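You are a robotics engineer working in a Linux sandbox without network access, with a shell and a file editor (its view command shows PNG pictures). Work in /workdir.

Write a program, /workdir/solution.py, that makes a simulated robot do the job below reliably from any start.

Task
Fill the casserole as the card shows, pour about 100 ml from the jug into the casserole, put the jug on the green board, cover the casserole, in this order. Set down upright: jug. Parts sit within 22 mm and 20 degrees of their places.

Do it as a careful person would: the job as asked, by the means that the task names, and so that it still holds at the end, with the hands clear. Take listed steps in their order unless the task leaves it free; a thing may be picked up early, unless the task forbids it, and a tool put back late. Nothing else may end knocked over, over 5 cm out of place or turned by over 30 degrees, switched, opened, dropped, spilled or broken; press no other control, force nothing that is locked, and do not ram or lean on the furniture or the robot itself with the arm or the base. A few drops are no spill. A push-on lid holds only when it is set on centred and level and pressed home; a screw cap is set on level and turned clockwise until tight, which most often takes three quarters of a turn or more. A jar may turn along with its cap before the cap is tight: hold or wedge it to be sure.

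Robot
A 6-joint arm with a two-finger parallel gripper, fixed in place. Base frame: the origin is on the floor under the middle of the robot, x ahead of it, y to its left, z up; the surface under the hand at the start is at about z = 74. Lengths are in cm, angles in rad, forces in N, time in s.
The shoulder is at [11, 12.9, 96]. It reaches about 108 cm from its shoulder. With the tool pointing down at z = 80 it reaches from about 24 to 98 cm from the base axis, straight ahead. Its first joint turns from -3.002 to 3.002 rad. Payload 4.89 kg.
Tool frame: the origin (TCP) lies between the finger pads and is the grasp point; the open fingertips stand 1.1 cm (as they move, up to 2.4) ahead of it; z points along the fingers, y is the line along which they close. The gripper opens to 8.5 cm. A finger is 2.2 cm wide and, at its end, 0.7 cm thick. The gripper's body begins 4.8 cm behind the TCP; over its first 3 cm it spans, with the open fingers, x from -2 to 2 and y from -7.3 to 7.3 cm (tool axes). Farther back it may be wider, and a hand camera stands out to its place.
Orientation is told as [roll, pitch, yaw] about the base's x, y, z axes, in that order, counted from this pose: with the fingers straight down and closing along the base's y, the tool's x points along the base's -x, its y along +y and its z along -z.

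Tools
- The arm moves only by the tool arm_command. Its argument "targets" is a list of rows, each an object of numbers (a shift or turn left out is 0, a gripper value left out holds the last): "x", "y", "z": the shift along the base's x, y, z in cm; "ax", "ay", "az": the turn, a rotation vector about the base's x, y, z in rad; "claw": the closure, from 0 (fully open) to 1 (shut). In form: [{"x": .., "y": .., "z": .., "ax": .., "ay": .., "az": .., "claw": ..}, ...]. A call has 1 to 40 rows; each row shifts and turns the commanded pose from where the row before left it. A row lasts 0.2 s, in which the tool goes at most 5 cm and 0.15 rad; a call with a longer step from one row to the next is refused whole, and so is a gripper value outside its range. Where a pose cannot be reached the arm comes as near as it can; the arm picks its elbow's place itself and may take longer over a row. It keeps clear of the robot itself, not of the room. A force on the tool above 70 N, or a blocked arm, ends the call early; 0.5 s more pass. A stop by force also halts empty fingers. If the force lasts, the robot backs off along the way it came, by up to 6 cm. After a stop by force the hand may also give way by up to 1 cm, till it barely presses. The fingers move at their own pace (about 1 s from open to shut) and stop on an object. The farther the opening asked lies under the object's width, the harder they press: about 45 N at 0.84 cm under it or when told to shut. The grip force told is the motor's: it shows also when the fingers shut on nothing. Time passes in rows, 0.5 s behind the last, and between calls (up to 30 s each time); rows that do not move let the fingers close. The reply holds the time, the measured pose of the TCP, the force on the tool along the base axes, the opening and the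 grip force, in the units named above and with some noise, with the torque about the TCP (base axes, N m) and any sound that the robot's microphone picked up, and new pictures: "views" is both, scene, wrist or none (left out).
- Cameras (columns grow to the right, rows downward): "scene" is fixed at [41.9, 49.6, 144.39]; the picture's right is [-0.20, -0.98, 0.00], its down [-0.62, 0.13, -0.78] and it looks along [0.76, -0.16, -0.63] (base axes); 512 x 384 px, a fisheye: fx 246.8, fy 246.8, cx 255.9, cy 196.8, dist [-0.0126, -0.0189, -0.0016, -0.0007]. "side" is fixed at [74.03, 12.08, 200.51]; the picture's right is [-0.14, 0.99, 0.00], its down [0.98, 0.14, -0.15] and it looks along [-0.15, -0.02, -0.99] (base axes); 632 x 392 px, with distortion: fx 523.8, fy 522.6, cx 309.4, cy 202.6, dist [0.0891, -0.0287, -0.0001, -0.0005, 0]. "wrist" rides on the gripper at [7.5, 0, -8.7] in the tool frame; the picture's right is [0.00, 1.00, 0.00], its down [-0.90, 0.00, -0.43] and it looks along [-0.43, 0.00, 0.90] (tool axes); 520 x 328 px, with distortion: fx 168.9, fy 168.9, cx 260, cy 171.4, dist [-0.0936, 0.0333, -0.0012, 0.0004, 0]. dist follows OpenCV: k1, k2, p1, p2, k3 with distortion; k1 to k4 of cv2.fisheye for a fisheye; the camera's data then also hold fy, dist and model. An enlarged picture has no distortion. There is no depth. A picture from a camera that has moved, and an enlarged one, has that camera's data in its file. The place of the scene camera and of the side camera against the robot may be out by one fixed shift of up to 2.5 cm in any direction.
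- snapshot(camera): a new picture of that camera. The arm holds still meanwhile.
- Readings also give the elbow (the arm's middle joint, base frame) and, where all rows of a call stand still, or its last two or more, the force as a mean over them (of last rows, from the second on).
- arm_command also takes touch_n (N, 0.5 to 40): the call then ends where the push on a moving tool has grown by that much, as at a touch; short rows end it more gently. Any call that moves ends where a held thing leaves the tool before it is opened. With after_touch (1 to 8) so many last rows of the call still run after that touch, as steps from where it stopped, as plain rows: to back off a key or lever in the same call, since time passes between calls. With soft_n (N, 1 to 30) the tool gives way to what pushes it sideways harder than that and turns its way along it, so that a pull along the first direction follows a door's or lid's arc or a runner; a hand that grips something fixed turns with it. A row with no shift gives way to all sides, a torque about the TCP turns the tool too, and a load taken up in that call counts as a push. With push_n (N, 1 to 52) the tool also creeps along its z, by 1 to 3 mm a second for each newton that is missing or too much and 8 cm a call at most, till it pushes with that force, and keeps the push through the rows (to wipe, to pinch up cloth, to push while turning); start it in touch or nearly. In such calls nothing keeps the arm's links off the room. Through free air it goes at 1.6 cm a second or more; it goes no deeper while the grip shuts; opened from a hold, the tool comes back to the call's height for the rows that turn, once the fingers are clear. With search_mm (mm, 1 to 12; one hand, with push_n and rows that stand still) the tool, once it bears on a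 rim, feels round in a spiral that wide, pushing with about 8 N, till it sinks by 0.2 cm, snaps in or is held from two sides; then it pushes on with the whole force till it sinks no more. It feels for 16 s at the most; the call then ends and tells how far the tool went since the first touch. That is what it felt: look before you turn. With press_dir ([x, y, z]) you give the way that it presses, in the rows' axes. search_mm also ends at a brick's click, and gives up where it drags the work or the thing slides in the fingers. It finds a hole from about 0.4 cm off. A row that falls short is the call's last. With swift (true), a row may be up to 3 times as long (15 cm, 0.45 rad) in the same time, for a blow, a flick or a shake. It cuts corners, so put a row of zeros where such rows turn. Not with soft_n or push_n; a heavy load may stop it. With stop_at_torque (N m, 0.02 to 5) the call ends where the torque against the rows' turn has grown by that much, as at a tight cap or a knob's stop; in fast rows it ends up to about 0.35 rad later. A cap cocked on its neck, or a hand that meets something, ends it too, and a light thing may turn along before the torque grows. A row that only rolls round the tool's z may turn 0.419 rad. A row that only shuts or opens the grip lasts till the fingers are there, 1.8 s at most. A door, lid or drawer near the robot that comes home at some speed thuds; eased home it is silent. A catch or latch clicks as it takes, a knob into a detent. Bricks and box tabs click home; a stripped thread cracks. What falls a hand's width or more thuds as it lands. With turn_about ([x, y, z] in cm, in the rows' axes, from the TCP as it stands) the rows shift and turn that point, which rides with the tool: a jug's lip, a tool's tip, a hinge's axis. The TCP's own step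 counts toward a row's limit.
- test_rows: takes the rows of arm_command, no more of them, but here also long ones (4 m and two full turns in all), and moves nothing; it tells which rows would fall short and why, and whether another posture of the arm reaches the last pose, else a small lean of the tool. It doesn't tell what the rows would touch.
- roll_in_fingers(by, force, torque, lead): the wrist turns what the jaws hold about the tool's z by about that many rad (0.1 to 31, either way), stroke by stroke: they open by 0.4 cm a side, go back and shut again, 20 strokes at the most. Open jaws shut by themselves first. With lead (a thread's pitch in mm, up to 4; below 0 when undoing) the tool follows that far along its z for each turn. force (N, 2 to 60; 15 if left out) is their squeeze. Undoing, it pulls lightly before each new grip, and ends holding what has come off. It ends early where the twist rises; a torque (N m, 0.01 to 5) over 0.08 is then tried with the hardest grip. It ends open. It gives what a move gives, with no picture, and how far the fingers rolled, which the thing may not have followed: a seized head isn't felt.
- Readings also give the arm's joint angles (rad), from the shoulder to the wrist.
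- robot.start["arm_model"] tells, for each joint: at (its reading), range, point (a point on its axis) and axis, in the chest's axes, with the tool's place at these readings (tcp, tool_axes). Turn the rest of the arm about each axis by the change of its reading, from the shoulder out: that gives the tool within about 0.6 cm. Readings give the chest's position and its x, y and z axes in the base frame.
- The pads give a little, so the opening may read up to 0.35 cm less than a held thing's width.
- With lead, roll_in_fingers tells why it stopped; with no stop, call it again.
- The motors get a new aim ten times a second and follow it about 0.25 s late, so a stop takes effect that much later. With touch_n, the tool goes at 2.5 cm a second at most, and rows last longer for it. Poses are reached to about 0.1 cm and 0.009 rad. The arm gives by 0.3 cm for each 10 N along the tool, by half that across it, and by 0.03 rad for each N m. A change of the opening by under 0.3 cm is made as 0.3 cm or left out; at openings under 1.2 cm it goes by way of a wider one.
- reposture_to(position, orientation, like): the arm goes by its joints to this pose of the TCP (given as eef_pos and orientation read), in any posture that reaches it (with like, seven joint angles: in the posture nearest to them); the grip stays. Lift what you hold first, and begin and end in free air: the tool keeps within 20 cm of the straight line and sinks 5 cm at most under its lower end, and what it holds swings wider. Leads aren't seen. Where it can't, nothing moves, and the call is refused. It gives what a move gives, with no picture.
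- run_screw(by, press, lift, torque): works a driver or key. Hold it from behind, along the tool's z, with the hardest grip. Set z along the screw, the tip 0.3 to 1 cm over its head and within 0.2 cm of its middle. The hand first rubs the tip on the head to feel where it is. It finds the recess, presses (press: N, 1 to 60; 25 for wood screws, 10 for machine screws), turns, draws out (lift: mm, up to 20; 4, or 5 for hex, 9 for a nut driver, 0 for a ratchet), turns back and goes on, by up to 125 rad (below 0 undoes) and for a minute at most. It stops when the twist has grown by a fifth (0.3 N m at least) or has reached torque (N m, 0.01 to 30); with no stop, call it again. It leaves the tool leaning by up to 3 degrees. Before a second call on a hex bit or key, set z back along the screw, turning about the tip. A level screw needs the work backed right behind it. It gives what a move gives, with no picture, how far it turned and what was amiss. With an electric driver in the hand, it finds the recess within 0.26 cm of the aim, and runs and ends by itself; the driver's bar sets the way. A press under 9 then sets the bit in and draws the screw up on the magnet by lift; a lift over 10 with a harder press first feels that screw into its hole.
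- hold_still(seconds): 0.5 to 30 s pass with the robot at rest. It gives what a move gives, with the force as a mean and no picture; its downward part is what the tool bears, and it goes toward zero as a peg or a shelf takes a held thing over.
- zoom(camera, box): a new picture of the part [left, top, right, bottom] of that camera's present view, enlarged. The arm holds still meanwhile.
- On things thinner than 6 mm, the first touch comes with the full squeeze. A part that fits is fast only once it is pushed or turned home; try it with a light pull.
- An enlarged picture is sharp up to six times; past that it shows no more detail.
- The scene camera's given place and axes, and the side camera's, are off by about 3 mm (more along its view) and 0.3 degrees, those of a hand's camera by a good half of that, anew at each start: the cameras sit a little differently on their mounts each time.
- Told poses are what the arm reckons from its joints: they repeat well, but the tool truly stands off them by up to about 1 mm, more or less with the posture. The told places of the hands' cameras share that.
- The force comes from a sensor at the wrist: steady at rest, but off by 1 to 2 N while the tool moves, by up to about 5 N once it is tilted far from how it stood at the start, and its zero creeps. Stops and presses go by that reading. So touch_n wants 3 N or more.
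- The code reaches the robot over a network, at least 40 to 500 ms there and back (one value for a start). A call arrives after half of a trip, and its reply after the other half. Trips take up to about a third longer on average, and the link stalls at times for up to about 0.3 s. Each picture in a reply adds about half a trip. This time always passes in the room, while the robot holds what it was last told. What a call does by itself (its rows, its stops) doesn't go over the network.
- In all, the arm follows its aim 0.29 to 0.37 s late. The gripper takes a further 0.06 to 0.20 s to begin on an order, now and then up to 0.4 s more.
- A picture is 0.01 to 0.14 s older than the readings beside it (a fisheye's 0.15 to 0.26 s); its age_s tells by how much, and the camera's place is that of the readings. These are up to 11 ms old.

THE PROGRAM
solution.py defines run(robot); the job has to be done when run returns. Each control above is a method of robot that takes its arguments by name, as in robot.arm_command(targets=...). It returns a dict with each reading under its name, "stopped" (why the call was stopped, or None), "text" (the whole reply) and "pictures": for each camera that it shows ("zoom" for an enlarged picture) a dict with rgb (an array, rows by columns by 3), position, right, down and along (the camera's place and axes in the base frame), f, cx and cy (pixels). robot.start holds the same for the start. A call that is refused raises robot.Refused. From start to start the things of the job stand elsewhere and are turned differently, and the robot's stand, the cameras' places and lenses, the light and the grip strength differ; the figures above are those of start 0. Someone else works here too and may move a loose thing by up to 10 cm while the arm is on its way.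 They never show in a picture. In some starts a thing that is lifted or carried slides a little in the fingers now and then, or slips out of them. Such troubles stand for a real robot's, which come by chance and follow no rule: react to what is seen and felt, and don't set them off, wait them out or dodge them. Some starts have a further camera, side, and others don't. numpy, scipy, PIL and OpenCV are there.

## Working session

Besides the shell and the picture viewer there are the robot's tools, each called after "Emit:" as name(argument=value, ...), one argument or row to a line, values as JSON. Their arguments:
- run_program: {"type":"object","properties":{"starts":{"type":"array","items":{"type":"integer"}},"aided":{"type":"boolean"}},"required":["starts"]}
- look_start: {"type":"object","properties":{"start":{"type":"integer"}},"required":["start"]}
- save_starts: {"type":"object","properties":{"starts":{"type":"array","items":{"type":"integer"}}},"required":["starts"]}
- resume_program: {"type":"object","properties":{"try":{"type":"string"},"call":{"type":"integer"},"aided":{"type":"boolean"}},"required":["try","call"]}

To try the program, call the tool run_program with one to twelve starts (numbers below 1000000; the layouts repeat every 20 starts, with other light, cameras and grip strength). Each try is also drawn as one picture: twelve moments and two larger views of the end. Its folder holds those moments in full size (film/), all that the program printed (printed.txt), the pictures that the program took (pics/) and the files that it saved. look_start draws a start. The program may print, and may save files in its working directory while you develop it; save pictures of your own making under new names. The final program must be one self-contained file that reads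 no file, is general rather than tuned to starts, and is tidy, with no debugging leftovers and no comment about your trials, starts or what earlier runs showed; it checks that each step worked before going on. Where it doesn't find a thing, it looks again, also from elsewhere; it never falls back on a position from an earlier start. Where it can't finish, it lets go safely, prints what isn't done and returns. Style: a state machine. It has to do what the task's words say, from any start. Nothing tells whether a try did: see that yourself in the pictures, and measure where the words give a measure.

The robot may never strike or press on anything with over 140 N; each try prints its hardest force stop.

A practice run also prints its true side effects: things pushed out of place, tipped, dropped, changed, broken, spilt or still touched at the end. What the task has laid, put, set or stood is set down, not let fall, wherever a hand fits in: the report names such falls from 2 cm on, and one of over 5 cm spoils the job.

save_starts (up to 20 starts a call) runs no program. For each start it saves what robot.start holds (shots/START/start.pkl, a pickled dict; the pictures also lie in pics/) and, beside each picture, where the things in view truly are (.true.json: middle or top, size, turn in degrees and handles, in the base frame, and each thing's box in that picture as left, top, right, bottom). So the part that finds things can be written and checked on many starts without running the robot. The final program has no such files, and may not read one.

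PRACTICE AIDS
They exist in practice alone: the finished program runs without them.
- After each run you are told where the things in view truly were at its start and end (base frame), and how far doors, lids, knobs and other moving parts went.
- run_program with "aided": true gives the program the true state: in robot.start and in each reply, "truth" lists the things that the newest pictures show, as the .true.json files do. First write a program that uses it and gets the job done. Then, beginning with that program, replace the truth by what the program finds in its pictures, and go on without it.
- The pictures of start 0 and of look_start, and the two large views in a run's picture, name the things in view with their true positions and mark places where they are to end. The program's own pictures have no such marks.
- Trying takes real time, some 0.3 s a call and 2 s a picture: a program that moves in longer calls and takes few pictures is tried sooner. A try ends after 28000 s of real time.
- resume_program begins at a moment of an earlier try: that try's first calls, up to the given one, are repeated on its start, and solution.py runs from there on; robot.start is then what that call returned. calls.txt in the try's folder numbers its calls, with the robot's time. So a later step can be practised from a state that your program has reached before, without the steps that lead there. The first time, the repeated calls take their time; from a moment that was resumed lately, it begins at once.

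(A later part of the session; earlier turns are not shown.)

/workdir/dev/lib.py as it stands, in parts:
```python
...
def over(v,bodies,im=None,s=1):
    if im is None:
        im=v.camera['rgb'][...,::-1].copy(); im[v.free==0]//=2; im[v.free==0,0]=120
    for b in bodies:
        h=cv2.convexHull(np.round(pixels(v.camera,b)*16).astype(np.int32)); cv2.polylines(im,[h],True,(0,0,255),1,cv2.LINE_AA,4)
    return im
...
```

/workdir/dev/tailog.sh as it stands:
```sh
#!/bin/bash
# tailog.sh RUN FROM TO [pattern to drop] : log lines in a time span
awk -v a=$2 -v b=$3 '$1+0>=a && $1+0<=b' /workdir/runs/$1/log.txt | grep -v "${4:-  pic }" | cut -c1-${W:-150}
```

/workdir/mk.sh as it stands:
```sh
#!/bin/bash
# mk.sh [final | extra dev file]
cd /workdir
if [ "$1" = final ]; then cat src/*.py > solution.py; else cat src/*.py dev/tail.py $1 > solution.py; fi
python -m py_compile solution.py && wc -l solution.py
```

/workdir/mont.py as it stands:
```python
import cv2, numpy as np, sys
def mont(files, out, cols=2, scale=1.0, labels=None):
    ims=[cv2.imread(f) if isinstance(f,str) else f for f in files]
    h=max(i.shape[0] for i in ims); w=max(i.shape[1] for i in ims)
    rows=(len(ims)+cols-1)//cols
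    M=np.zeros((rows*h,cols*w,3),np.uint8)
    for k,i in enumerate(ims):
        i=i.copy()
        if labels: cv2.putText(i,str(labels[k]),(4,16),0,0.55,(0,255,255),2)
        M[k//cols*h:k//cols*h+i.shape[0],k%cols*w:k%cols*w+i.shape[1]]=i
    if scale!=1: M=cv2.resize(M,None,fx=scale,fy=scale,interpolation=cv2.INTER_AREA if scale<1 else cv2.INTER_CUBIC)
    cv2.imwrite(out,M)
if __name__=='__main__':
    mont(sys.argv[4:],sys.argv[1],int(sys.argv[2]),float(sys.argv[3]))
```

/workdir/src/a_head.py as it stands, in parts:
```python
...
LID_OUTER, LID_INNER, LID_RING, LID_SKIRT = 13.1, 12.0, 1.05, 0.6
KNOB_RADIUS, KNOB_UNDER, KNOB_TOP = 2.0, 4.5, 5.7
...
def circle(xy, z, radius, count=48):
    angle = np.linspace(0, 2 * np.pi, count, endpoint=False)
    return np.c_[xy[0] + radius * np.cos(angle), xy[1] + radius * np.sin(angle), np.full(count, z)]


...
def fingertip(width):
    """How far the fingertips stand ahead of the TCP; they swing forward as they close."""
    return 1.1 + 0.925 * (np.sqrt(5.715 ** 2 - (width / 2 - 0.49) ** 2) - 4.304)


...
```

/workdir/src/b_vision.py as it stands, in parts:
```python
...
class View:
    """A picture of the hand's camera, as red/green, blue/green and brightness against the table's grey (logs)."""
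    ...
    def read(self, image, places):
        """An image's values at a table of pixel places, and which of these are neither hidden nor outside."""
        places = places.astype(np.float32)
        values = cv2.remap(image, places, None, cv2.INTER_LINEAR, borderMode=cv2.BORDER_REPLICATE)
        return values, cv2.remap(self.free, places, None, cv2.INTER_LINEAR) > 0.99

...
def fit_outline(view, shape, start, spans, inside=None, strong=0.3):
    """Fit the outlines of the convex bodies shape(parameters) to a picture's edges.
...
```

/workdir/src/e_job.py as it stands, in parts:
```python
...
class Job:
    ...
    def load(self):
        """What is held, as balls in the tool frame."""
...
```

Emit:
run_program(
  starts=[50,52,55,57],
  aided=true,
)

```text
start 50: the program ran to its end; ended at 902 s after 396 calls; force stops 0; side effects: none; picture: runs/028_start50/film.png
truly, at the start (base frame, cm): casserole middle [64.4, 14.3, 78.3], turned -89.0 degrees; seared beef joint middle [56.6, -32.3, 76.7], turned 100.0 degrees; seared beef joint middle [55.2, -19.4, 76.7], turned 94.0 degrees; carrot chunk middle [83.5, -32.4, 76.2], turned 153.0 degrees; carrot chunk middle [82.8, -26.1, 76.2], turned 100.0 degrees; carrot chunk middle [82.1, -19.7, 76.2], turned -120.0 degrees; carrot chunk middle [81.3, -13.4, 76.2], turned 149.0 degrees; carrot chunk middle [77.2, -33.1, 76.2], turned 142.0 degrees; potato half middle [71.0, -33.8, 76.0], turned -172.0 degrees; potato half middle [70.3, -27.5, 76.0], turned -82.0 degrees; potato half middle [69.5, -21.1, 76.0], turned -148.0 degrees; potato half middle [68.8, -14.8, 76.0], turned 132.0 degrees; potato half middle [75.1, -14.1, 76.0], turned -157.0 degrees; peeled shallot middle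 [76.5, -26.8, 76.4], turned 103.0 degrees; peeled shallot middle [75.8, -20.4, 76.4], turned -176.0 degrees; carrot round middle [64.3, -34.6, 75.4], turned -150.0 degrees
truly, at the end (base frame, cm): casserole middle [64.5, 14.4, 78.3], turned -89.0 degrees; seared beef joint middle [67.9, 14.6, 76.4], turned 90.0 degrees; seared beef joint middle [61.2, 14.2, 76.4], turned 91.0 degrees; carrot chunk middle [68.7, 21.9, 75.9], turned -145.0 degrees; carrot chunk middle [72.2, 18.8, 75.9], turned 179.0 degrees; carrot chunk middle [59.9, 22.1, 75.9], turned -161.0 degrees; carrot chunk middle [56.7, 18.7, 75.9], turned 100.0 degrees; carrot chunk middle [64.4, 23.5, 75.9], turned 73.0 degrees; potato half middle [72.2, 9.9, 75.8], turned 147.0 degrees; potato half middle [64.8, 5.4, 75.8], turned -88.0 degrees; potato half middle [60.2, 6.2, 75.8], turned -126.0 degrees; potato half middle [56.8, 9.5, 75.8], turned -152.0 degrees; potato half middle [69.2, 6.6, 75.8], turned 118.0 degrees; peeled shallot middle [73.2, 14.4, 76.2], turned 125.0 degrees; peeled shallot middle [55.4, 14.0, 76.2], turned -162.0 degrees; carrot round middle [67.6, 12.2, 78.9], turned -124.0 degrees
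121 again: the arm did not get there (stopped in row 5: the held thing left the tool; the commanded pose is now the measured one)
227 again: the fingers closed on no carrot chunk
belief off [-0.2  2.6]
belief off [ 4.9 -0.5]
703 again: the jug is no longer where it was
belief off [-4.4  0.8]
belief off [-6.  -1.4]
belief off [-6.3 -4.7]
814 again: the lid is no longer where it was
lid dropped [71. 54. 92.]
846 again: what was held has left the fingers
belief off [ 0.5 -8.5]
Done: filled, 101 ml poured, the jug on the board, the lid on.

start 52: the program ran to its end; ended at 755 s after 366 calls; force stops 0; side effects: none; picture: runs/028_start52/film.png
truly, at the start (base frame, cm): casserole middle [70.5, -42.7, 78.3], turned -138.0 degrees; seared beef joint middle [47.8, -53.7, 76.7], turned -47.0 degrees; seared beef joint middle [56.3, -63.6, 76.7], turned -52.0 degrees; carrot chunk middle [25.5, -68.6, 76.2], turned 7.0 degrees; carrot chunk middle [29.6, -73.5, 76.2], turned -46.0 degrees; carrot chunk middle [33.8, -78.4, 76.2], turned 94.0 degrees; carrot chunk middle [37.9, -83.2, 76.2], turned 3.0 degrees; carrot chunk middle [30.3, -64.5, 76.2], turned -4.0 degrees; potato half middle [35.1, -60.5, 76.0], turned 42.0 degrees; potato half middle [39.2, -65.3, 76.0], turned 132.0 degrees; potato half middle [43.4, -70.2, 76.0], turned 66.0 degrees; potato half middle [47.5, -75.1, 76.0], turned -14.0 degrees; potato half middle [42.7, -79.2, 76.0], turned 57.0 degrees; peeled shallot middle [34.4, -69.4, 76.4], turned -43.0 degrees; peeled shallot middle [38.6, -74.3, 76.4], turned 38.0 degrees; carrot round middle [40.2, -56.1, 75.4], turned 64.0 degrees
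truly, at the end (base frame, cm): casserole middle [70.4, -43.0, 78.3], turned -137.0 degrees; seared beef joint middle [68.1, -40.6, 76.4], turned 41.0 degrees; seared beef joint middle [72.6, -45.6, 76.4], turned 43.0 degrees; carrot chunk middle [73.1, -34.4, 75.9], turned -26.0 degrees; carrot chunk middle [77.0, -37.0, 75.9], turned -112.0 degrees; carrot chunk middle [79.0, -41.1, 75.9], turned 177.0 degrees; carrot chunk middle [78.8, -45.7, 75.9], turned 54.0 degrees; carrot chunk middle [68.4, -34.2, 75.9], turned -13.0 degrees; potato half middle [61.8, -40.5, 75.8], turned 161.0 degrees; potato half middle [61.6, -45.3, 75.8], turned -168.0 degrees; potato half middle [64.2, -49.1, 75.8], turned 41.0 degrees; potato half middle [72.3, -51.7, 75.8], turned -76.0 degrees; potato half middle [68.0, -51.6, 75.8], turned 72.0 degrees; peeled shallot middle [64.3, -36.6, 76.2], turned -23.0 degrees; peeled shallot middle [76.3, -49.6, 76.2], turned 57.0 degrees; carrot round middle [69.9, -39.1, 78.9], turned 69.0 degrees
256 again: the fingers closed on no potato half
belief off [-3.  -4.2]
belief off [2.1 1. ]
591 again: the arm did not get there (None)
belief off [2.2 2.1]
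belief off [-2.1  4.3]
belief off [1.8 1.7]
680 again: the lid is no longer where it was
lid dropped [104. -15.  92.]
701 again: what was held has left the fingers
belief off [-2.4 -0.5]
Done: filled, 95 ml poured, the jug on the board, the lid on.

start 55: the program ran to its end; ended at 890 s after 376 calls; force stops 0; side effects: none; picture: runs/028_start55/film.png
truly, at the start (base frame, cm): casserole middle [66.0, -39.9, 78.3], turned -134.0 degrees; seared beef joint middle [19.1, -61.5, 76.7], turned 58.0 degrees; seared beef joint middle [26.6, -50.9, 76.7], turned 52.0 degrees; carrot chunk middle [39.0, -79.6, 76.2], turned 111.0 degrees; carrot chunk middle [42.7, -74.3, 76.2], turned 58.0 degrees; carrot chunk middle [46.4, -69.1, 76.2], turned -162.0 degrees; carrot chunk middle [50.2, -63.9, 76.2], turned 107.0 degrees; carrot chunk middle [33.9, -75.9, 76.2], turned 100.0 degrees; potato half middle [28.7, -72.2, 76.0], turned 146.0 degrees; potato half middle [32.5, -67.0, 76.0], turned -124.0 degrees; potato half middle [36.2, -61.8, 76.0], turned 170.0 degrees; potato half middle [39.9, -56.6, 76.0], turned 91.0 degrees; potato half middle [45.0, -60.3, 76.0], turned 161.0 degrees; peeled shallot middle [37.6, -70.7, 76.4], turned 61.0 degrees; peeled shallot middle [41.3, -65.5, 76.4], turned 142.0 degrees; carrot round middle [23.3, -68.3, 75.4], turned 168.0 degrees
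truly, at the end (base frame, cm): casserole middle [66.0, -39.9, 78.3], turned -134.0 degrees; seared beef joint middle [68.6, -42.0, 76.4], turned 45.0 degrees; seared beef joint middle [63.6, -37.6, 76.4], turned 47.0 degrees; carrot chunk middle [74.6, -41.9, 75.9], turned 165.0 degrees; carrot chunk middle [74.5, -37.3, 75.9], turned 110.0 degrees; carrot chunk middle [68.2, -31.1, 75.9], turned 154.0 degrees; carrot chunk middle [63.5, -31.3, 75.9], turned 89.0 degrees; carrot chunk middle [72.3, -33.3, 75.9], turned 36.0 degrees; potato half middle [68.6, -48.4, 75.8], turned 108.0 degrees; potato half middle [60.0, -46.6, 75.8], turned -132.0 degrees; potato half middle [57.4, -42.6, 75.8], turned -164.0 degrees; potato half middle [57.3, -37.8, 75.8], turned 162.0 degrees; potato half middle [64.1, -48.5, 75.8], turned 74.0 degrees; peeled shallot middle [72.4, -45.8, 76.2], turned 84.0 degrees; peeled shallot middle [59.4, -33.6, 76.2], turned 159.0 degrees; carrot round middle [66.7, -43.6, 78.9], turned -166.0 degrees
163 again: the fingers closed on no carrot chunk
belief off [6.9 4.1]
belief off [2.2 4.8]
691 again: the jug is no longer where it was
belief off [1.4 2.6]
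belief off [3.4 1.2]
belief off [2.9 3.8]
806 again: the lid is no longer where it was
lid dropped [ 99. -15.  92.]
839 again: what was held has left the fingers
belief off [-8.   0.7]
Done: filled, 98 ml poured, the jug on the board, the lid on.

start 57: the program ran to its end; ended at 301 s after 142 calls; force stops 0; side effects: none; picture: runs/028_start57/film.png
truly, at the start (base frame, cm): casserole middle [70.1, -42.1, 78.3], turned -138.0 degrees; seared beef joint middle [28.9, -50.5, 76.7], turned -12.0 degrees; seared beef joint middle [41.5, -53.8, 76.7], turned -17.0 degrees; carrot chunk middle [19.1, -75.5, 76.2], turned 42.0 degrees; carrot chunk middle [25.2, -77.1, 76.2], turned -11.0 degrees; carrot chunk middle [31.4, -78.8, 76.2], turned 128.0 degrees; carrot chunk middle [37.6, -80.4, 76.2], turned 38.0 degrees; carrot chunk middle [20.7, -69.4, 76.2], turned 31.0 degrees; potato half middle [22.3, -63.3, 76.0], turned 76.0 degrees; potato half middle [28.5, -65.0, 76.0], turned 167.0 degrees; potato half middle [34.7, -66.6, 76.0], turned 101.0 degrees; potato half middle [40.9, -68.3, 76.0], turned 21.0 degrees; potato half middle [39.2, -74.3, 76.0], turned 92.0 degrees; peeled shallot middle [26.9, -71.1, 76.4], turned -8.0 degrees; peeled shallot middle [33.0, -72.7, 76.4], turned 72.0 degrees; carrot round middle [24.0, -56.8, 75.4], turned 98.0 degrees
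truly, at the end (base frame, cm): casserole middle [70.1, -42.1, 78.3], turned -138.0 degrees; seared beef joint middle [68.0, -39.6, 76.4], turned 41.0 degrees; seared beef joint middle [72.2, -44.8, 76.4], turned 42.0 degrees; carrot chunk middle [73.1, -33.6, 75.9], turned 14.0 degrees; carrot chunk middle [76.9, -36.2, 75.9], turned -75.0 degrees; carrot chunk middle [78.6, -44.9, 75.9], turned -178.0 degrees; carrot chunk middle [78.9, -40.3, 75.9], turned 118.0 degrees; carrot chunk middle [68.3, -33.3, 75.9], turned -7.0 degrees; potato half middle [22.3, -63.3, 76.0], turned 76.0 degrees; potato half middle [28.5, -65.0, 76.0], turned 167.0 degrees; potato half middle [34.7, -66.6, 76.0], turned 101.0 degrees; potato half middle [40.9, -68.3, 76.0], turned 21.0 degrees; potato half middle [39.2, -74.3, 76.0], turned 91.0 degrees; peeled shallot middle [26.9, -71.1, 76.4], turned -8.0 degrees; peeled shallot middle [33.0, -72.7, 76.4], turned 72.0 degrees; carrot round middle [24.0, -56.8, 75.4], turned 98.0 degrees
229 again: the arm did not get there (stopped in row 10: the held thing left the tool; the commanded pose is now the measured one)
belief off [ 2.8 -8.1]
Stopped: the place of the potato half for place 8 is out of reach. Not done: filling the casserole, pouring the wine, putting the jug on the board, covering the casserole.
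```

```bash
cd /workdir && W=200 dev/tailog.sh 028_start52 562 665 'pic \|STATE dec' | cut -c1-170 | head -90; python - <<'E'
import pickle
d=pickle.load(open('/workdir/runs/028_start52/data.pkl','rb'))['log']
last=None
for i,e in enumerate(d):
    c=[t['centre'] for t in e['truth'] or [] if t['name']=='casserole']
    if c and c!=last: print(i,e['t'],e['state'],c); last=c
E
```

```text
 562.7   # [ 66.99 -41.79  88.02] y-98 p0 r-0 w2.36/2.34 0.0N [-0.3 -0.5  0.5] 
 562.7 STATE check_piece
 562.7      find_pieces -> [herb bundle[ 67.   -42.66] z78.40 y85 q0.74]
 562.7 STATE inspect_filling
 567.1   # [ 70.6  -42.93  95.29] y6 p-9 r0 w8.48/8.52 0.0N [-1.  -0.7  0.2] 
 567.1      track_pot -> [ 70.53 -42.79] z74.07 y-138 q1.00
 567.1      find_pieces -> [carrot chunk[ 79.02 -45.56] z74.60 y0 q0.65]
 567.1      find_pieces -> [carrot chunk[ 79.17 -40.9 ] z74.60 y0 q0.66]
 567.1      find_pieces -> [carrot round[ 77.61 -36.5 ] z74.60 y0 q0.63]
 567.1      find_pieces -> [carrot chunk[ 73.4  -34.19] z74.60 y0 q0.68]
 567.1      find_pieces -> [carrot chunk[ 68.63 -33.9 ] z74.60 y0 q0.78]
 567.1      find_pieces -> [potato half[ 72.42 -51.62] z74.60 y104 q0.86]
 567.1      find_pieces -> [potato half[ 68.05 -51.46] z74.60 y81 q0.95]
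 567.1      find_pieces -> [potato half[ 64.25 -48.89] z74.60 y42 q0.95]
 567.1      find_pieces -> [potato half[ 61.72 -45.01] z74.60 y5 q0.91]
 567.1      find_pieces -> [potato half[ 61.93 -40.25] z74.60 y-24 q0.87]
 567.1      find_pieces -> [shallot[ 76.49 -49.43] z74.60 y0 q0.80]
 567.1      find_pieces -> [shallot[ 64.49 -36.35] z74.60 y0 q0.82]
 567.1      find_pieces -> [carrot round[ 71.03 -46.69] z78.40 y0 q0.91]
 567.1      find_pieces -> [carrot round[ 70.1  -38.88] z78.40 y0 q0.86]
 567.1      find_pieces -> [herb bundle[ 67.   -41.96] z78.40 y84 q0.80]
 573.5   # [ 40.88 -64.39 106.9 ] y-61 p-3 r0 w8.48/8.52 0.0N [-0.2  0.5  0.4] 
 573.5      find_board -> [ 42.31 -66.98] z74.87 y40 q0.94
 573.5 STATE take_jug
 573.5 STATE search_jug_and_lid
 577.3   # [ 75.76 -26.55 115.3 ] y-21 p0 r-0 w8.48/8.52 0.0N [-2.1 -0.1  0.2] 
 577.3      spot_lid -> [[104.18 -15.08]]
 577.3      fit_lid -> [104.41 -15.08] z74.07 y0 q1.00
 577.3      spot_jug -> [[ 70.78 -12.78], [ 78.58 -59.88], [ 91.78 -44.28]]
 577.3      fit_wine -> [ 71.01 -12.29] z74.07 yNone q0.99
 577.3 STATE take_jug
 581.3   # [ 76.43 -13.31  90.94] y-11 p-11 r0 w8.48/8.52 0.0N [-0.6 -0.8  0. ] 
 581.3      fit_jug -> [ 70.76 -13.41] z74.07 y37 q1.00
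 581.3      fit_jug -> [ 70.76 -13.41] z74.07 y37 q1.00
 586.7   # [77.9  -8.6  88.17] y-143 p45 r0 w8.48/8.52 0.0N [-3.5 -2.1 -0.2] 
 587.8   # [77.98 -8.67 85.94] y-143 p45 r0 w8.48/8.52 0.1N [-3.3 -0.8  0. ] 
 587.8      fit_wine -> [ 70.54 -13.61] z74.07 yNone q0.89
 589.2   # [77.98 -8.66 85.96] y-143 p45 r0 w8.48/8.52 0.0N [-3.9 -0.7  0.2] 
 590.7   # [81.27 -6.12 90.17] y-143 p45 r0 w8.48/8.52 0.0N [-3.  -1.5 -0.3] 
 590.7 DISTURBED the arm did not get there (None)
 590.7 STATE recover
 591.8   # [81.27 -6.12 90.17] y-143 p45 r0 w8.48/8.52 0.0N [-3.1 -1.6 -0.1] 
 593.0   # [81.27 -6.12 90.17] y-143 p45 r0 w8.48/8.52 0.0N [-3.4 -1.9 -0.4] 
 593.0 STATE take_jug
 597.4   # [ 77.08 -16.    90.91] y-39 p-12 r0 w8.48/8.52 0.1N [-0.9 -0.6 -0.2] 
 597.4      fit_jug -> [ 70.46 -13.52] z74.07 y34 q1.00
 597.4      fit_jug -> [ 70.74 -13.42] z74.07 y35 q1.00
 602.2   # [76.01 -9.76 88.04] y-145 p45 r0 w8.48/8.52 0.0N [-2.9 -1.2 -0.4] 
 603.3   # [75.9  -9.73 86.05] y-145 p45 r-0 w8.48/8.52 0.0N [-2.9 -1.  -0.5] 
 603.3      fit_wine -> [ 70.57 -13.59] z74.07 yNone q1.00
 603.3      wine_level -> [74.19, 120.21]
 605.5   # [ 74.21 -11.05  83.9 ] y-145 p45 r-0 w8.48/8.52 0.0N [-3.  -0.9  0.4] 
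 605.5      fit_wine -> [ 70.63 -13.59] z74.07 yNone q1.00
 605.5      wine_level -> [74.23, 120.21]
 607.7   # [ 72.5  -12.22  81.81] y-145 p45 r0 w8.48/8.52 0.0N [-3.  -1.1  0.1] 
 607.7      fit_wine -> [ 70.63 -13.59] z74.07 yNone q0.92
 607.7      wine_level -> [74.19, 119.47]
 610.1   # [ 70.74 -13.36  79.65] y-145 p45 r0 w8.48/8.52 0.0N [-2.8 -1.4  0.8] 
 610.1      fit_wine -> [ 70.57 -13.59] z74.07 yNone q0.99
 610.1      wine_level -> [74.19, 117.98]
 612.4   # [ 70.73 -13.36  79.66] y-145 p45 r-0 w5.32/4.30 35.4N [-2.8 -2.   0.7] 
 614.9   # [ 70.74 -13.44  90.31] y-145 p45 r-0 w5.32/4.30 35.7N [-3.1 -0.8 -3.1] 
 614.9 STATE gauge_wine
 619.0   # [ 77.91 -36.11  95.63] y-138 p45 r0 w5.32/4.30 35.8N [-3.1 -0.6 -3.1] 
 619.0      wine_level -> [88.53, 3.71]
 619.0      track_pot -> [ 70.38 -42.79] z74.07 y-138 q0.91
 619.0 STATE gauge_wine
 622.1   # [ 75.53 -37.99 101.55] y-138 p45 r0 w5.32/4.30 36.2N [-3.6 -0.9 -2.1] 
 622.1      wine_level -> [96.11, 118.73]
 622.1      track_pot -> [ 70.47 -42.79] z74.07 y-138 q1.00
 622.1 STATE pour
 626.4   # [ 69.1  -44.03  86.74] y-137 p45 r0 w5.32/4.30 35.7N [-3.5 -1.  -1.7] 
 635.2   # [ 70.38 -42.86  86.22] y-137 p-17 r0 w5.32/4.30 35.7N [-1.2  1.5 -2.8] 
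 640.9   # [ 69.99 -43.19  85.69] y-137 p-36 r0 w5.32/4.30 35.2N [-0.5  3.2 -2.9] 
 646.0   # [ 69.12 -44.    86.71] y-137 p45 r0 w5.32/4.30 35.1N [-2.9 -1.4 -1.2] 
 646.0 STATE gauge_wine
 650.0   # [ 75.54 -38.02 101.54] y-138 p45 r-0 w5.32/4.30 35.4N [-2.7 -0.9 -1.8] 
 650.0      wine_level -> [96.16, 23.75]
 650.0      track_pot -> [ 70.38 -42.79] z74.07 y-138 q1.00
 650.0 STATE put_jug
 654.6   # [ 52.88 -49.94 100.55] y-135 p45 r0 w5.32/4.30 35.6N [-4.5 -0.3 -1. ] 
 654.6      track_board -> [ 42.77 -65.87] z74.87 y39 q0.97
 654.6 STATE put_jug
 657.3   # [ 51.86 -50.24 100.44] y-120 p45 r-0 w5.32/4.30 35.3N [-3.2  0.4 -2. ] 
 657.3      track_board -> [ 42.84 -65.99] z74.87 y40 q0.88
 661.1   # [ 42.73 -65.86  90.13] y-120 p45 r0 w5.32/4.30 34.9N [-3.5 -1.1 -2. ] 
 661.1      wine_level -> [84.73, 26.71]
 663.7   # [ 42.81 -65.85  81.97] y-120 p45 r0 w5.32/4.30 35.5N [-3.9 -0.2 -1.7] 
0 1.1 find_casserole [[70.5, -42.7, 78.3]]
107 754.5 check_lid [[70.4, -43.0, 78.3]]
```

```bash
cd /workdir && W=200 dev/tailog.sh 028_start52 716 765 'pic \|STATE dec' | cut -c1-220 | head -50; for r in 028_start50 028_start55 024_start4*; do grep -A6 'STATE cover' runs/${r#runs/}/log.txt 2>/dev/null | grep stopped | cut -c1-90; done
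```

```text
 717.0   # [103.93 -14.88  91.76] y-9 p26 r-0 w3.96/2.80 36.8N [-1.9  1.5 -7. ] 
 717.0 STATE cover
 723.0   # [ 67.62 -43.02  97.11] y-35 p25 r0 w3.96/2.80 36.7N [-1.7  1.7 -7. ] 
 723.0      track_pot -> [ 70.47 -42.77] z74.07 y-138 q0.99
 723.0 STATE cover
 725.2   # [ 70.01 -42.49  99.02] y-34 p26 r0 w3.96/2.80 37.0N [-1.9  1.5 -7.5] 
 725.2      track_pot -> [ 70.47 -42.77] z74.07 y-138 q0.99
 728.0   # [ 70.1  -42.51  90.56] y-34 p25 r-0 w3.96/2.80 36.6N [-1.1  1.5 -6.4] 
 731.3   # [ 70.13 -42.5   88.53] y-34 p26 r-0 w3.96/2.80 36.6N [-1.7  1.9 -6. ] stopped in row 14: the force on the tool changed by as much as was asked; the commanded pose now lies on the row's line
 748.7   # [ 70.32 -42.82  88.5 ] y-30 p25 r-0 w3.96/2.80 36.9N [-1.4  2.3 -0.2] 
 751.0   # [ 70.32 -42.82  88.5 ] y-30 p25 r-0 w6.48/6.50 0.0N [-1.1  1.9 -0.7] 
 752.6   # [ 70.08 -42.53  93.85] y-33 p26 r0 w6.48/6.50 0.1N [-1.2  2.  -1.3] 
 752.6 STATE check_lid
 754.5   # [ 70.02 -42.48 105.29] y-34 p-0 r-0 w8.52/8.52 0.1N [-1.5  0.4 -0.1] 
 754.5      fit_lid -> [ 70.64 -43.06] z81.97 y0 q0.98
 754.5 STATE finish
 885.2   # [64.26 14.17 88.59] y14 p0 r-0 w3.96/2.80 28.1N [ 0.4  1.1 -4.8] stopped in row
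 895.0   # [64.55 14.46 88.09] y15 p-1 r0 w3.96/2.80 28.5N [-0.6 -0.1 -2.7] stopped in row
 876.7   # [ 65.89 -40.12  88.71] y-34 p12 r-0 w3.92/2.80 27.3N [ 0.6  0.  -4.6] stopped i
 883.6   # [ 65.77 -39.89  88.07] y-33 p11 r1 w3.92/2.80 26.8N [ 0.2 -0.1 -6.5] stopped in
runs/024_start40/log.txt- 666.4   # [69.11 12.55 88.16] y11 p-0 r-0 w3.96/2.80 38.6N [ 0.1
runs/024_start41/log.txt- 720.5   # [62.48 13.78 88.13] y14 p-0 r0 w3.96/2.80 26.3N [ 0.3 
runs/024_start42/log.txt- 769.9   # [ 66.13 -45.12  88.13] y-37 p-0 r0 w3.96/2.80 37.8N [ 
runs/024_start46/log.txt- 697.4   # [70.18 15.45 88.08] y14 p4 r-0 w3.96/2.80 26.1N [-0.5 
runs/024_start47/log.txt- 710.9   # [69.56 14.91 88.09] y13 p-0 r-0 w3.92/2.80 42.3N [-0.3
runs/024_start48/log.txt- 678.7   # [ 62.12 -50.27  88.02] y-42 p16 r-0 w3.96/2.80 28.1N [
```

```bash
cd /workdir && ls runs/028_start52 runs/028_start52/film; tail -12 runs/028_start52/calls.txt | cut -c1-260; W=400 dev/tailog.sh 028_start52 745 750; W=400 dev/tailog.sh 028_start50 890 896;  W=400 dev/tailog.sh 028_start55 880 885; W=200 dev/tailog.sh 028_start52 700 718 'pic \|STATE dec'
```

```text
runs/028_start52:
calls.txt
data.pkl
film
film.png
log.txt
pics
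printed.txt
solution.py

runs/028_start52/film:
00_0s.png
01_24s.png
02_67s.png
03_97s.png
04_127s.png
05_165s.png
06_235s.png
07_301s.png
08_378s.png
09_472s.png
10_655s.png
11_755s.png
355 717.0 s arm_command
356 723.0 s arm_command
357 723.1 s snapshot
358 725.2 s arm_command
359 725.3 s snapshot
360 728.0 s arm_command
361 731.3 s arm_command
362 748.7 s arm_command
363 751.0 s arm_command
364 752.6 s arm_command
365 754.5 s arm_command
366 754.7 s zoom
 748.7   # [ 70.32 -42.82  88.5 ] y-30 p25 r-0 w3.96/2.80 36.9N [-1.4  2.3 -0.2] 
 895.0   # [64.55 14.46 88.09] y15 p-1 r0 w3.96/2.80 28.5N [-0.6 -0.1 -2.7] stopped in row 5: it sank and bears again, or is held from two sides; the commanded pose is now the measured one
 883.6   # [ 65.77 -39.89  88.07] y-33 p11 r1 w3.92/2.80 26.8N [ 0.2 -0.1 -6.5] stopped in row 5: it sank and bears again, or is held from two sides; the commanded pose is now the measured one
 700.6   # [103.95 -14.91  91.73] y-9 p26 r0 w2.76/2.80 0.0N [-1.2  1.3 -0.8] 
 700.6 DISTURBED what was held has left the fingers
 700.6 STATE recover
 702.0   # [103.95 -14.91  91.73] y-9 p26 r0 w3.56/3.56 0.2N [-1.3  1.4 -0.4] 
 703.1   # [103.95 -14.91  91.73] y-9 p26 r0 w3.56/3.56 0.1N [-1.7  1.2 -0.8] 
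 703.1 STATE take_lid
 705.0   # [ 93.55 -13.29  94.3 ] y-9 p-0 r-0 w8.48/8.52 0.1N [-0.7  0.1  0.6] 
 705.0      fit_lid -> [104.42 -14.97] z74.07 y0 q1.00
 707.0   # [103.94 -14.86  86.12] y-9 p25 r0 w6.48/6.50 0.1N [-1.1  0.8 -0.8] 
 707.0      fit_lid -> [104.42 -14.97] z74.07 y0 q1.00
 709.8   # [104.01 -14.88  82.69] y-9 p26 r0 w6.48/6.50 0.1N [-1.4  1.8 -0.1] 
 709.8      fit_lid -> [104.42 -14.97] z74.07 y0 q0.99
 712.1   # [103.89 -14.92  80.21] y-9 p26 r-0 w6.48/6.50 0.0N [-1.3  2.1  0. ] 
 712.1      fit_lid -> [104.36 -14.91] z74.07 y0 q0.97
 714.3   # [103.92 -14.87  80.18] y-9 p26 r-0 w3.96/2.80 37.4N [-2.   2.5 -0.2] 
 717.0   # [103.93 -14.88  91.76] y-9 p26 r-0 w3.96/2.80 36.8N [-1.9  1.5 -7. ] 
 717.0 STATE cover
```

```bash
cd /workdir && python - <<'E'
exec(open('dev/lib.py').read())
ims=[]
for r in ('028_start52','028_start55'):
    d=pickle.load(open(f'runs/{r}/data.pkl','rb'))['log']; ims.append(d[-1]['pic']['rgb'][...,::-1]); print(ims[-1].shape)
mont(ims,'v/a.png',2,1)
E
```

```text
(327, 520, 3)
(327, 520, 3)
```

View /workdir/v/a.png

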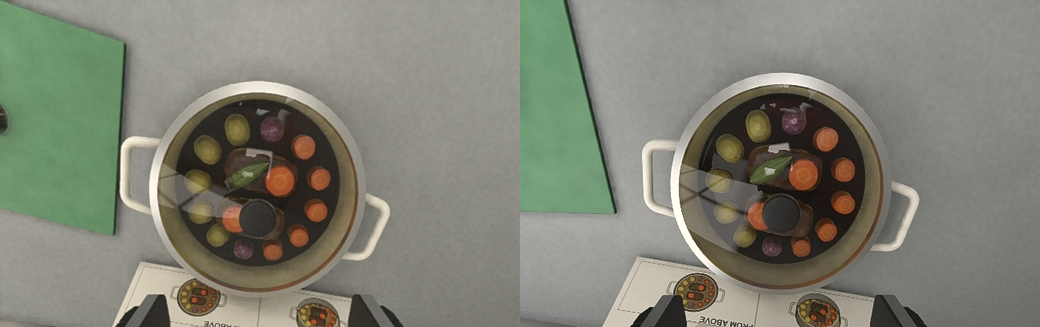

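```bash
cd /workdir && python - <<'E'
import glob,re,pickle
import numpy as np
for f in sorted(glob.glob('runs/0[12]*/log.txt')):
    L=open(f).read().split('\n'); idx=[i for i,l in enumerate(L) if 'STATE cover' in l]
    if not idx or f<'runs/016': continue
    d=pickle.load(open(f.replace('log.txt','data.pkl'),'rb'))
    tr=[t['centre'] for e in d['log'] for t in e['truth'] or [] if t['name']=='casserole']
    out=[]
    for l in L[idx[-1]:]:
        m=re.search(r'# \[ *([-\d.]+) +([-\d.]+) +([-\d.]+) *\] y(-?\d+) p(-?\d+).*w([\d.]+)/2.80.*\] (stopped|$)',l)
        if m and float(m[3])<89.5:
            p=np.radians(float(m[5])); y=np.radians(float(m[4])); out.append('(%.2f %.2f) dz %.2f p%s'%(float(m[1])+1.09*np.sin(p)*np.cos(y)-tr[0][0],float(m[2])+1.09*np.sin(p)*np.sin(y)-tr[0][1],float(m[3])-1.09*np.cos(p)-74-13,m[5]))
    lids=[l.split('->')[1][:18] for l in L if 'fit_lid' in l]
    print(f[5:-8],'table %.2f'%d['table'],*out,'| trim',d['trim'].round(2))
E
```

```text
016_start11 table 74.04 (-0.05 -0.05) dz -0.08 p-0 | trim [ 0.05 -0.07  0.25]
016_start12 table 74.05 (0.01 -0.07) dz 0.09 p26 | trim [ 0.01 -0.15  0.  ]
016_start13 table 74.04 (-0.04 -0.04) dz 0.08 p8 | trim [-0.22  0.05  0.22]
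016_start14 table 74.04 (0.13 0.05) dz 0.00 p-0 | trim [-0.12  0.01  0.5 ]
017_start15 table 74.05 (0.07 0.13) dz 0.00 p12 | trim [ 0.15 -0.02  0.02]
017_start16 table 74.05 (0.06 0.03) dz -0.02 p5 | trim [0.11 0.02 0.07]
017_start17 table 74.05 (0.01 -0.11) dz 0.00 p-0 | trim [-0.31 -0.09  0.12]
017_start18 table 74.04 (-0.06 -0.03) dz 0.07 p0 | trim [-0.05  0.07  0.22]
017_start5 table 74.01 (-0.05 0.02) dz 0.43 p-0 (-0.04 0.19) dz 0.39 p-0 | trim [0.15 0.02 0.2 ]
018_start19 table 74.03 (-0.02 0.00) dz -0.01 p0 | trim [0.1  0.18 0.08]
018_start3 table 74.04 (0.08 -0.02) dz 0.05 p5 | trim [-0.15 -0.01  0.4 ]
018_start4 table 74.09 (0.07 -0.02) dz 0.16 p32 | trim [ 0.1   0.12 -0.02]
020_start23 table 74.09 (0.02 0.02) dz 0.00 p5 | trim [0.18 0.05 0.02]
024_start40 table 74.06 (0.01 -0.05) dz 0.07 p-0 | trim [-0.18  0.12  0.25]
024_start41 table 74.06 (0.08 0.08) dz 0.04 p-0 | trim [-0.29  0.05  0.15]
024_start42 table 74.06 (0.13 -0.02) dz 0.04 p-0 | trim [ 0.06 -0.29  0.14]
024_start46 table 74.08 (0.05 -0.03) dz -0.01 p4 | trim [ 0.23  0.06 -0.47]
024_start47 table 74.02 (-0.14 -0.09) dz 0.00 p-0 | trim [ 0.07  0.13 -0.04]
024_start48 table 74.02 (-0.06 0.13) dz -0.03 p16 | trim [0.05 0.16 0.21]
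028_start50 table 74.02 (-0.14 -0.13) dz 0.50 p0 (0.13 0.16) dz 0.00 p-1 | trim [-0.07  0.15  0.11]
028_start52 table 74.07 (0.03 -0.07) dz 0.55 p26 (0.22 -0.35) dz 0.51 p25 | trim [-0.01  0.07 -0.17]
028_start55 table 74.05 (0.08 -0.35) dz 0.64 p12 (-0.06 -0.10) dz 0.00 p11 | trim [-0.15  0.05  0.21]
```

```bash
cd /workdir && grep -n "def " src/b_vision.py; sed -n '/^def spot_lid/,/^def spot_jug/p' src/b_vision.py; sed -n '/^def track_pot/,/^def find_card/p' src/b_vision.py
```

```text
4:def pixels(camera, points):
21:def neutral_grey(rgb):
36:def table_grey(view, pot, otherwise):
47:    def __init__(self, picture, grey, position, axes, width):
61:    def read(self, image, places):
67:    def probe(self, image, points):
71:    def likeness(self, colour):
85:    def __init__(self, view, xy, z, half, step):
93:    def draw(self, image):
96:    def mean(self, image, kernel, least=0.6):
104:    def band(self, image, inner, outer, least=0.6):
109:    def apart(self, xy):
112:    def peaks(self, score, least, gap, most):
122:def stations(view, points, *others):
139:def fit_outline(view, shape, start, spans, inside=None, strong=0.3):
179:def contrast(view, image, body):
194:def spot_pot(view, table):
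202:def fit_pot(view, xy, table, reach=1.5, rise=0.0):
204:    def rim(p):
225:def track_pot(view, pot):
240:def find_card(view, pot):
242:    def rise(inner, outer):
266:def find_board(view, table):
284:def track_board(view, board):
298:def fit_piece(view, kind, xy, z, yaw, reach=0.8):
309:def find_pieces(view, xy, half, ground, kinds=KINDS):
336:def trace(view, colour, centre):
355:def tangent_planes(views, colour, centre):
370:def domed(view, colour, centre):
378:def fit_tumbled(views, piece):
385:    def misses(p, body):
411:def spot_lid(view, table):
426:def fit_lid(view, xy, z, reach=1.5):
428:    def lid(p):
436:def spot_jug(view, table, taken):
448:def fit_wine(view, xy, table, reach=1.5):
450:    def wine(p):
463:def fit_jug(view, xy, table, reach=1.2):
471:    def shade(spots, z):
488:def wine_level(view, xy, z, slack):
def spot_lid(view, table):
    """Likely places of the lid: a darker disc within a lighter ring, with a dark knob."""
    plan = Plan(view, view.eye, table + LID_RING, 90, 0.3)
    shade = np.clip(plan.colour[..., 2], -0.7, 0.4)
    ring_step = plan.band(shade, LID_INNER + 0.1, LID_OUTER - 0.2) - plan.band(shade, LID_INNER - 1.3, LID_INNER - 0.2)
    tinted = plan.band(np.hypot(plan.colour[..., 0], plan.colour[..., 1]), 0, LID_OUTER)
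    found = []
    for xy, _, _ in plan.peaks(np.where(tinted < 0.16, ring_step, 0), 0.07, 8, 4):
        rings = np.stack([circle(xy, table + KNOB_TOP - 0.7, radius, 16) for radius in (0.8, 6.0)])
        values, _ = view.probe(view.colour[..., 2], rings)
        if np.median(values[1]) - np.median(values[0]) > 0.2:
            found.append(xy)
    return found


def fit_lid(view, xy, z, reach=1.5):
    """The place of the lid, whose skirt stands at height z, from its ring and its knob."""
    def lid(p):
        knob = np.vstack([circle(p, z + KNOB_UNDER, KNOB_RADIUS), circle(p, z + KNOB_TOP - 0.2, KNOB_RADIUS)])
        return [circle(p, z + LID_RING, LID_INNER), circle(p, z + LID_RING - 0.1, LID_OUTER), knob]

    found, quality = fit_outline(view, lid, xy, [reach, reach], strong=0.2)
    return Spot(found, z, 0.0, quality)


def spot_jug(view, table, taken):
def track_pot(view, pot):
    """The casserole near where it was, from as much of its rim as shows; None if it does not."""
    shifts = sorted(itertools.product(np.arange(-12, 13, 4), repeat=2), key=np.linalg.norm)
    best = None
    for shift in shifts[:37]:
        seen = fit_pot(view, pot.xy + shift, pot.z, 2.5)
        inner, shown = view.probe(view.likeness(WARM), circle(seen.xy, pot.z + POT_HEIGHT, POT_INNER - 1.2)[None])
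        quality = seen.quality * min(2 * (inner * shown).sum() / max(shown.sum(), 1), 1)
        if quality > (best.quality if best else 0.68):
            best = pot._replace(xy=seen.xy, quality=quality)
        if best and best.quality > 0.8:
            break
    return best


def find_card(view, pot):
```

```bash
cd /workdir && cat > solution.py <<'E'
import numpy as np
def run(robot):
    r = robot.arm_command(targets=[{'x': 0.}]*3); p0 = np.array(r['eef_pos']); out=[]
    def go(p):
        nonlocal r
        d = p - np.array(r['eef_pos']); r = robot.arm_command(targets=[dict(x=d[0]/2, y=d[1]/2, z=d[2]/2)]*2+[{'x':0.}]*3)
    for dx, dy in [(0,0)]+[(a*np.cos(t), a*np.sin(t)) for a in (.3,.6) for t in np.arange(8)*np.pi/4]:
        go(np.array([r['eef_pos'][0], r['eef_pos'][1], 89.5])); go(np.array([p0[0]+dx, p0[1]+dy, 89.5]))
        m0, f0 = np.array(r['moment']), np.array(r['ft_force'])
        r = robot.arm_command(targets=[{'z': -.2}]*14, touch_n=5)
        print('%.2f %.2f z%.2f' % (*(np.array(r['eef_pos'])-p0)[:2], r['eef_pos'][2]), (np.array(r['ft_force'])-f0).round(1), (np.array(r['moment'])-m0).round(2))
    go(np.array([r['eef_pos'][0], r['eef_pos'][1], 90.5]))
E
```

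```text
(no output)
```

Emit:
resume_program(
  try="028_start52",
  call=360,
  aided=true,
)

```text
start 52: the program ran to its end; ended at 819 s after 53 calls; force stops 0; side effects: cs lid is still touched; picture: runs/029_start52/film.png
truly, at the start (base frame, cm): casserole middle [70.5, -42.7, 78.3], turned -138.0 degrees; seared beef joint middle [47.8, -53.7, 76.7], turned -47.0 degrees; seared beef joint middle [56.3, -63.6, 76.7], turned -52.0 degrees; carrot chunk middle [25.5, -68.6, 76.2], turned 7.0 degrees; carrot chunk middle [29.6, -73.5, 76.2], turned -46.0 degrees; carrot chunk middle [33.8, -78.4, 76.2], turned 94.0 degrees; carrot chunk middle [37.9, -83.2, 76.2], turned 3.0 degrees; carrot chunk middle [30.3, -64.5, 76.2], turned -4.0 degrees; potato half middle [35.1, -60.5, 76.0], turned 42.0 degrees; potato half middle [39.2, -65.3, 76.0], turned 132.0 degrees; potato half middle [43.4, -70.2, 76.0], turned 66.0 degrees; potato half middle [47.5, -75.1, 76.0], turned -14.0 degrees; potato half middle [42.7, -79.2, 76.0], turned 57.0 degrees; peeled shallot middle [34.4, -69.4, 76.4], turned -43.0 degrees; peeled shallot middle [38.6, -74.3, 76.4], turned 38.0 degrees; carrot round middle [40.2, -56.1, 75.4], turned 64.0 degrees
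truly, at the end (base frame, cm): casserole middle [70.5, -42.7, 78.3], turned -138.0 degrees; seared beef joint middle [68.1, -40.4, 76.4], turned 41.0 degrees; seared beef joint middle [72.6, -45.3, 76.4], turned 43.0 degrees; carrot chunk middle [73.2, -34.2, 75.9], turned -26.0 degrees; carrot chunk middle [77.1, -36.7, 75.9], turned -112.0 degrees; carrot chunk middle [79.1, -40.9, 75.9], turned 177.0 degrees; carrot chunk middle [78.9, -45.4, 75.9], turned 54.0 degrees; carrot chunk middle [68.5, -34.0, 75.9], turned -13.0 degrees; potato half middle [61.9, -40.2, 75.8], turned 161.0 degrees; potato half middle [61.6, -45.0, 75.8], turned -168.0 degrees; potato half middle [64.2, -48.9, 75.8], turned 40.0 degrees; potato half middle [72.4, -51.4, 75.8], turned -76.0 degrees; potato half middle [68.0, -51.3, 75.8], turned 72.0 degrees; peeled shallot middle [64.4, -36.3, 76.2], turned -23.0 degrees; peeled shallot middle [76.4, -49.3, 76.2], turned 57.0 degrees; carrot round middle [70.0, -38.9, 78.9], turned 69.0 degrees
0.04 -0.05 z88.55 [ 0.5 -0.7  0.7] [0.05 0.04 0.06]
0.26 -0.05 z88.53 [-1.3 -0.5  1.5] [0.1  0.01 0.08]
0.18 0.16 z89.02 [-2.9 -0.6  2.5] [-0.02 -0.08 -0.02]
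-0.03 0.26 z89.04 [ 1.  -0.8  1. ] [0.15 0.17 0.02]
-0.20 0.17 z88.97 [-1.1 -0.3  0.6] [-0.01 -0.03  0.06]
-0.18 0.04 z88.99 [-0.2  0.6  1.2] [-0.13  0.08  0.01]
-0.17 -0.22 z89.14 [1.3 1.6 1.9] [-0.09  0.08  0.05]
0.00 -0.26 z89.16 [0.2 0.9 3.2] [-0.31  0.19 -0.06]
0.20 -0.16 z88.56 [ 0.6 -0.2  0.9] [ 0.15  0.23 -0.03]
0.60 0.04 z89.12 [-0.4  0.1  0.7] [ 0.12 -0.11  0.04]
0.44 0.42 z89.16 [-1.1  0.3  1.5] [ 0.03 -0.19  0.05]
-0.01 0.64 z89.17 [1.1 0.4 2.1] [ 0.08 -0.04 -0.01]
-0.40 0.40 z89.03 [-1.5 -1.   0. ] [-0.04 -0.11  0.06]
-0.59 0.02 z89.16 [ 0.1 -1.1  1.1] [-0.13  0.06  0.07]
-0.41 -0.39 z89.18 [-0.7  0.2  3. ] [-0.06  0.03  0.  ]
0.00 -0.66 z89.18 [-0.8  0.8  1.8] [-0.09 -0.03 -0.02]
0.40 -0.37 z88.97 [ 0.2 -0.6  0.5] [0.03 0.17 0.01]
```

```bash
cd /workdir && ./mk.sh >/dev/null; sed -n 120,192p src/b_vision.py; cat > dev/t30.py <<'E'
exec(open('/workdir/dev/lib.py').read())
def fit_held(view,xy,z):
    def lid(p):
        return [circle(p, z + p[2] + LID_RING, LID_INNER), circle(p, z + p[2] + LID_RING - 0.1, LID_OUTER)]
    return fit_outline(view, lid, [*xy,0], [.8,.8,.9], strong=0.2)
ims=[]
for f in sorted(glob.glob('runs/0[12]*/data.pkl')):
    if f<'runs/016': continue
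    d=pickle.load(open(f,'rb'))
    for e in d['log']:
        if e['state']=='cover':
            v=View(e['pic'],e['grey'],e['xyz'],e['axes'],e['width'])
            k=e['xyz']+e['axes'][:,2]*(fingertip(4)-1.1); z=k[2]-KNOB_UNDER-0.6
            p,q=fit_held(v,k[:2],z); print(f[5:-9],(p-[*k[:2],0]),'%.2f'%q)
            if f[5:-9] in('017_start5','028_start52','028_start50','024_start48'): ims.append(over(v,[circle(p, z + p[2] + LID_RING, LID_INNER), circle(p, z + p[2] + LID_RING - 0.1, LID_OUTER)]))
mont(ims[:6],'v/a.png',3,1)
E
python dev/t30.py
```

```text
def stations(view, points, *others):
    """Evenly spaced places on the part of the points' hull that lies in a view.

    Gives the outward normals there, the places, and the matching places of moved copies; None if too little is in view.
    """
    hull = cv2.convexHull(points.astype(np.float32), returnPoints=False).ravel()
    after = np.roll(hull, -1)
    within = ((points > 0) & (points < view.free.shape[::-1])).all(1)
    lengths = np.linalg.norm(points[after] - points[hull], axis=1) * (within[hull] & within[after])
    if np.mean(lengths > 0) < 0.25:
        return None
    steps = np.interp((np.arange(72) + 0.5) / 72 * lengths.sum(), np.r_[0, np.cumsum(lengths)], np.arange(len(hull) + 1))
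    side, part = steps.astype(int), (steps % 1)[:, None]
    normals = (points[after] - points[hull])[side, ::-1] * [1, -1] / np.maximum(lengths[side, None], 1e-9)
    return [normals] + [each[hull[side]] * (1 - part) + each[after[side]] * part for each in (points, *others)]


def fit_outline(view, shape, start, spans, inside=None, strong=0.3):
    """Fit the outlines of the convex bodies shape(parameters) to a picture's edges.

    inside is an image that is high within the outlines. Gives the parameters and the share of the outlines found.
    """
    best, spans = np.array(start, float), np.array(spans, float)
    grid = np.array(list(itertools.product(*[np.linspace(-1, 1, 9) if span else [0] for span in spans])))
    support = 0.0
    for shrink in (1, 0.4, 0.15, 0.05):
        bodies = [pixels(view.camera, body) for body in shape(best)]
        nudged = [[pixels(view.camera, body) for body in shape(best + nudge)] for nudge in np.diag(spans * 0.01)]
        outlines = [stations(view, *copies) for copies in zip(bodies, *nudged)]
        if not all(outlines):
            return best, 0.0
        normals, places, *moved = [np.vstack(parts) for parts in zip(*outlines)]
        rates = np.stack([((each - places) * normals).sum(1) * 100 * shrink for each in moved], 1)
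        reach = int(min(np.abs(rates).sum(1).max(), 150)) + 8
        lines = places[:, None] + normals[:, None] * np.arange(-reach, reach + 1)[None, :, None]
        colour, seen = view.read(view.colour, lines)
        seen = cv2.erode(seen.astype(np.uint8), np.ones((1, 5), np.uint8)) > 0
        edge = np.linalg.norm(gaussian_filter1d(colour, 1.2, axis=1, order=1), axis=2) * 5 / strong
        edge = np.tanh(edge)
        if inside is not None:
            falls = -gaussian_filter1d(view.read(inside, lines)[0], 1.5, axis=1, order=1) * 5
            edge = 0.6 * edge + 0.6 * np.clip(falls, -1, 1)
        used = seen[:, reach]
        if used.mean() < 0.3:
            return best, 0.0
        edge = np.where(seen, edge, np.median(edge[seen]))
        soft = gaussian_filter1d(edge, max(np.median(np.abs(rates).max(1)) / 8, 0.5), axis=1)[used]
        shifts = np.clip(grid @ rates[used].T + reach, 0, 2 * reach - 1e-3)
        low, rows = shifts.astype(int), np.arange(used.sum())
        part = shifts - low
        choice = np.argmax((soft[rows, low] * (1 - part) + soft[rows, low + 1] * part).mean(1))
        best = best + grid[choice] * spans * shrink
        on = np.clip(np.round(shifts[choice]).astype(int), 1, 2 * reach - 1)
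        support = np.mean(np.max([edge[used][rows, on + k] for k in (-1, 0, 1)], axis=0) > 0.4)
    return best, float(support)


def contrast(view, image, body):
    """How much higher an image is within a convex body's outline than round it; zero if much of it is hidden."""
    found = stations(view, pixels(view.camera, body))
    if not found:
        return 0.0
    outline = found[1]
    scales = np.array([0.35, 0.65, 0.82, 0.92, 1.1, 1.2])[:, None, None]
    values, seen = view.read(image, outline.mean(0) + (outline - outline.mean(0)) * scales)
    if seen[:4].mean() < 0.7:
        return 0.0
    return float(max(values[:4][seen[:4]].mean() - (values[4:] * seen[4:]).mean(), 0))


# ---------------------------------------------------------------- finding the things
016_start11 [ 0.14 -0.37 -0.45] 0.89
016_start12 [ 0.08  0.12 -0.04] 0.85
016_start13 [ 0.08 -0.48 -0.68] 0.87
016_start14 [ 0.2  -0.4  -0.45] 0.87
017_start15 [ 0.05  0.17 -0.03] 0.97
017_start16 [ 0.71  0.18 -1.06] 0.88
017_start17 [-0.2  -0.48 -0.59] 0.84
017_start18 [-0.28 -0.32 -0.63] 0.84
017_start5 [-0.16 -0.32 -1.08] 0.85
018_start19 [ 0.42  0.1  -1.15] 0.82
018_start3 [ 0.04 -0.53 -0.56] 0.89
018_start4 [-0.04 -0.76 -0.36] 0.83
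020_start23 [ 0.08 -0.05  0.06] 0.97
024_start40 [ 0.12 -0.4  -0.68] 0.82
024_start41 [ 0.2  -0.4  -0.54] 0.87
024_start42 [-0.41 -0.4  -0.61] 0.85
024_start46 [ 0.8   0.32 -0.9 ] 0.86
024_start47 [ 0.6   0.08 -0.99] 0.82
024_start48 [0.11 0.05 0.  ] 0.95
028_start50 [ 0.   -0.08 -0.09] 0.91
028_start50 [-0.06 -0.08 -0.09] 0.84
028_start50 [ 0.08 -0.54 -0.63] 0.88
028_start52 [-0.06  0.26 -0.48] 0.85
028_start52 [ 0.    0.2  -0.45] 0.88
028_start55 [-0.28 -0.29 -0.51] 0.89
028_start55 [0. 0. 0.] 0.83
```

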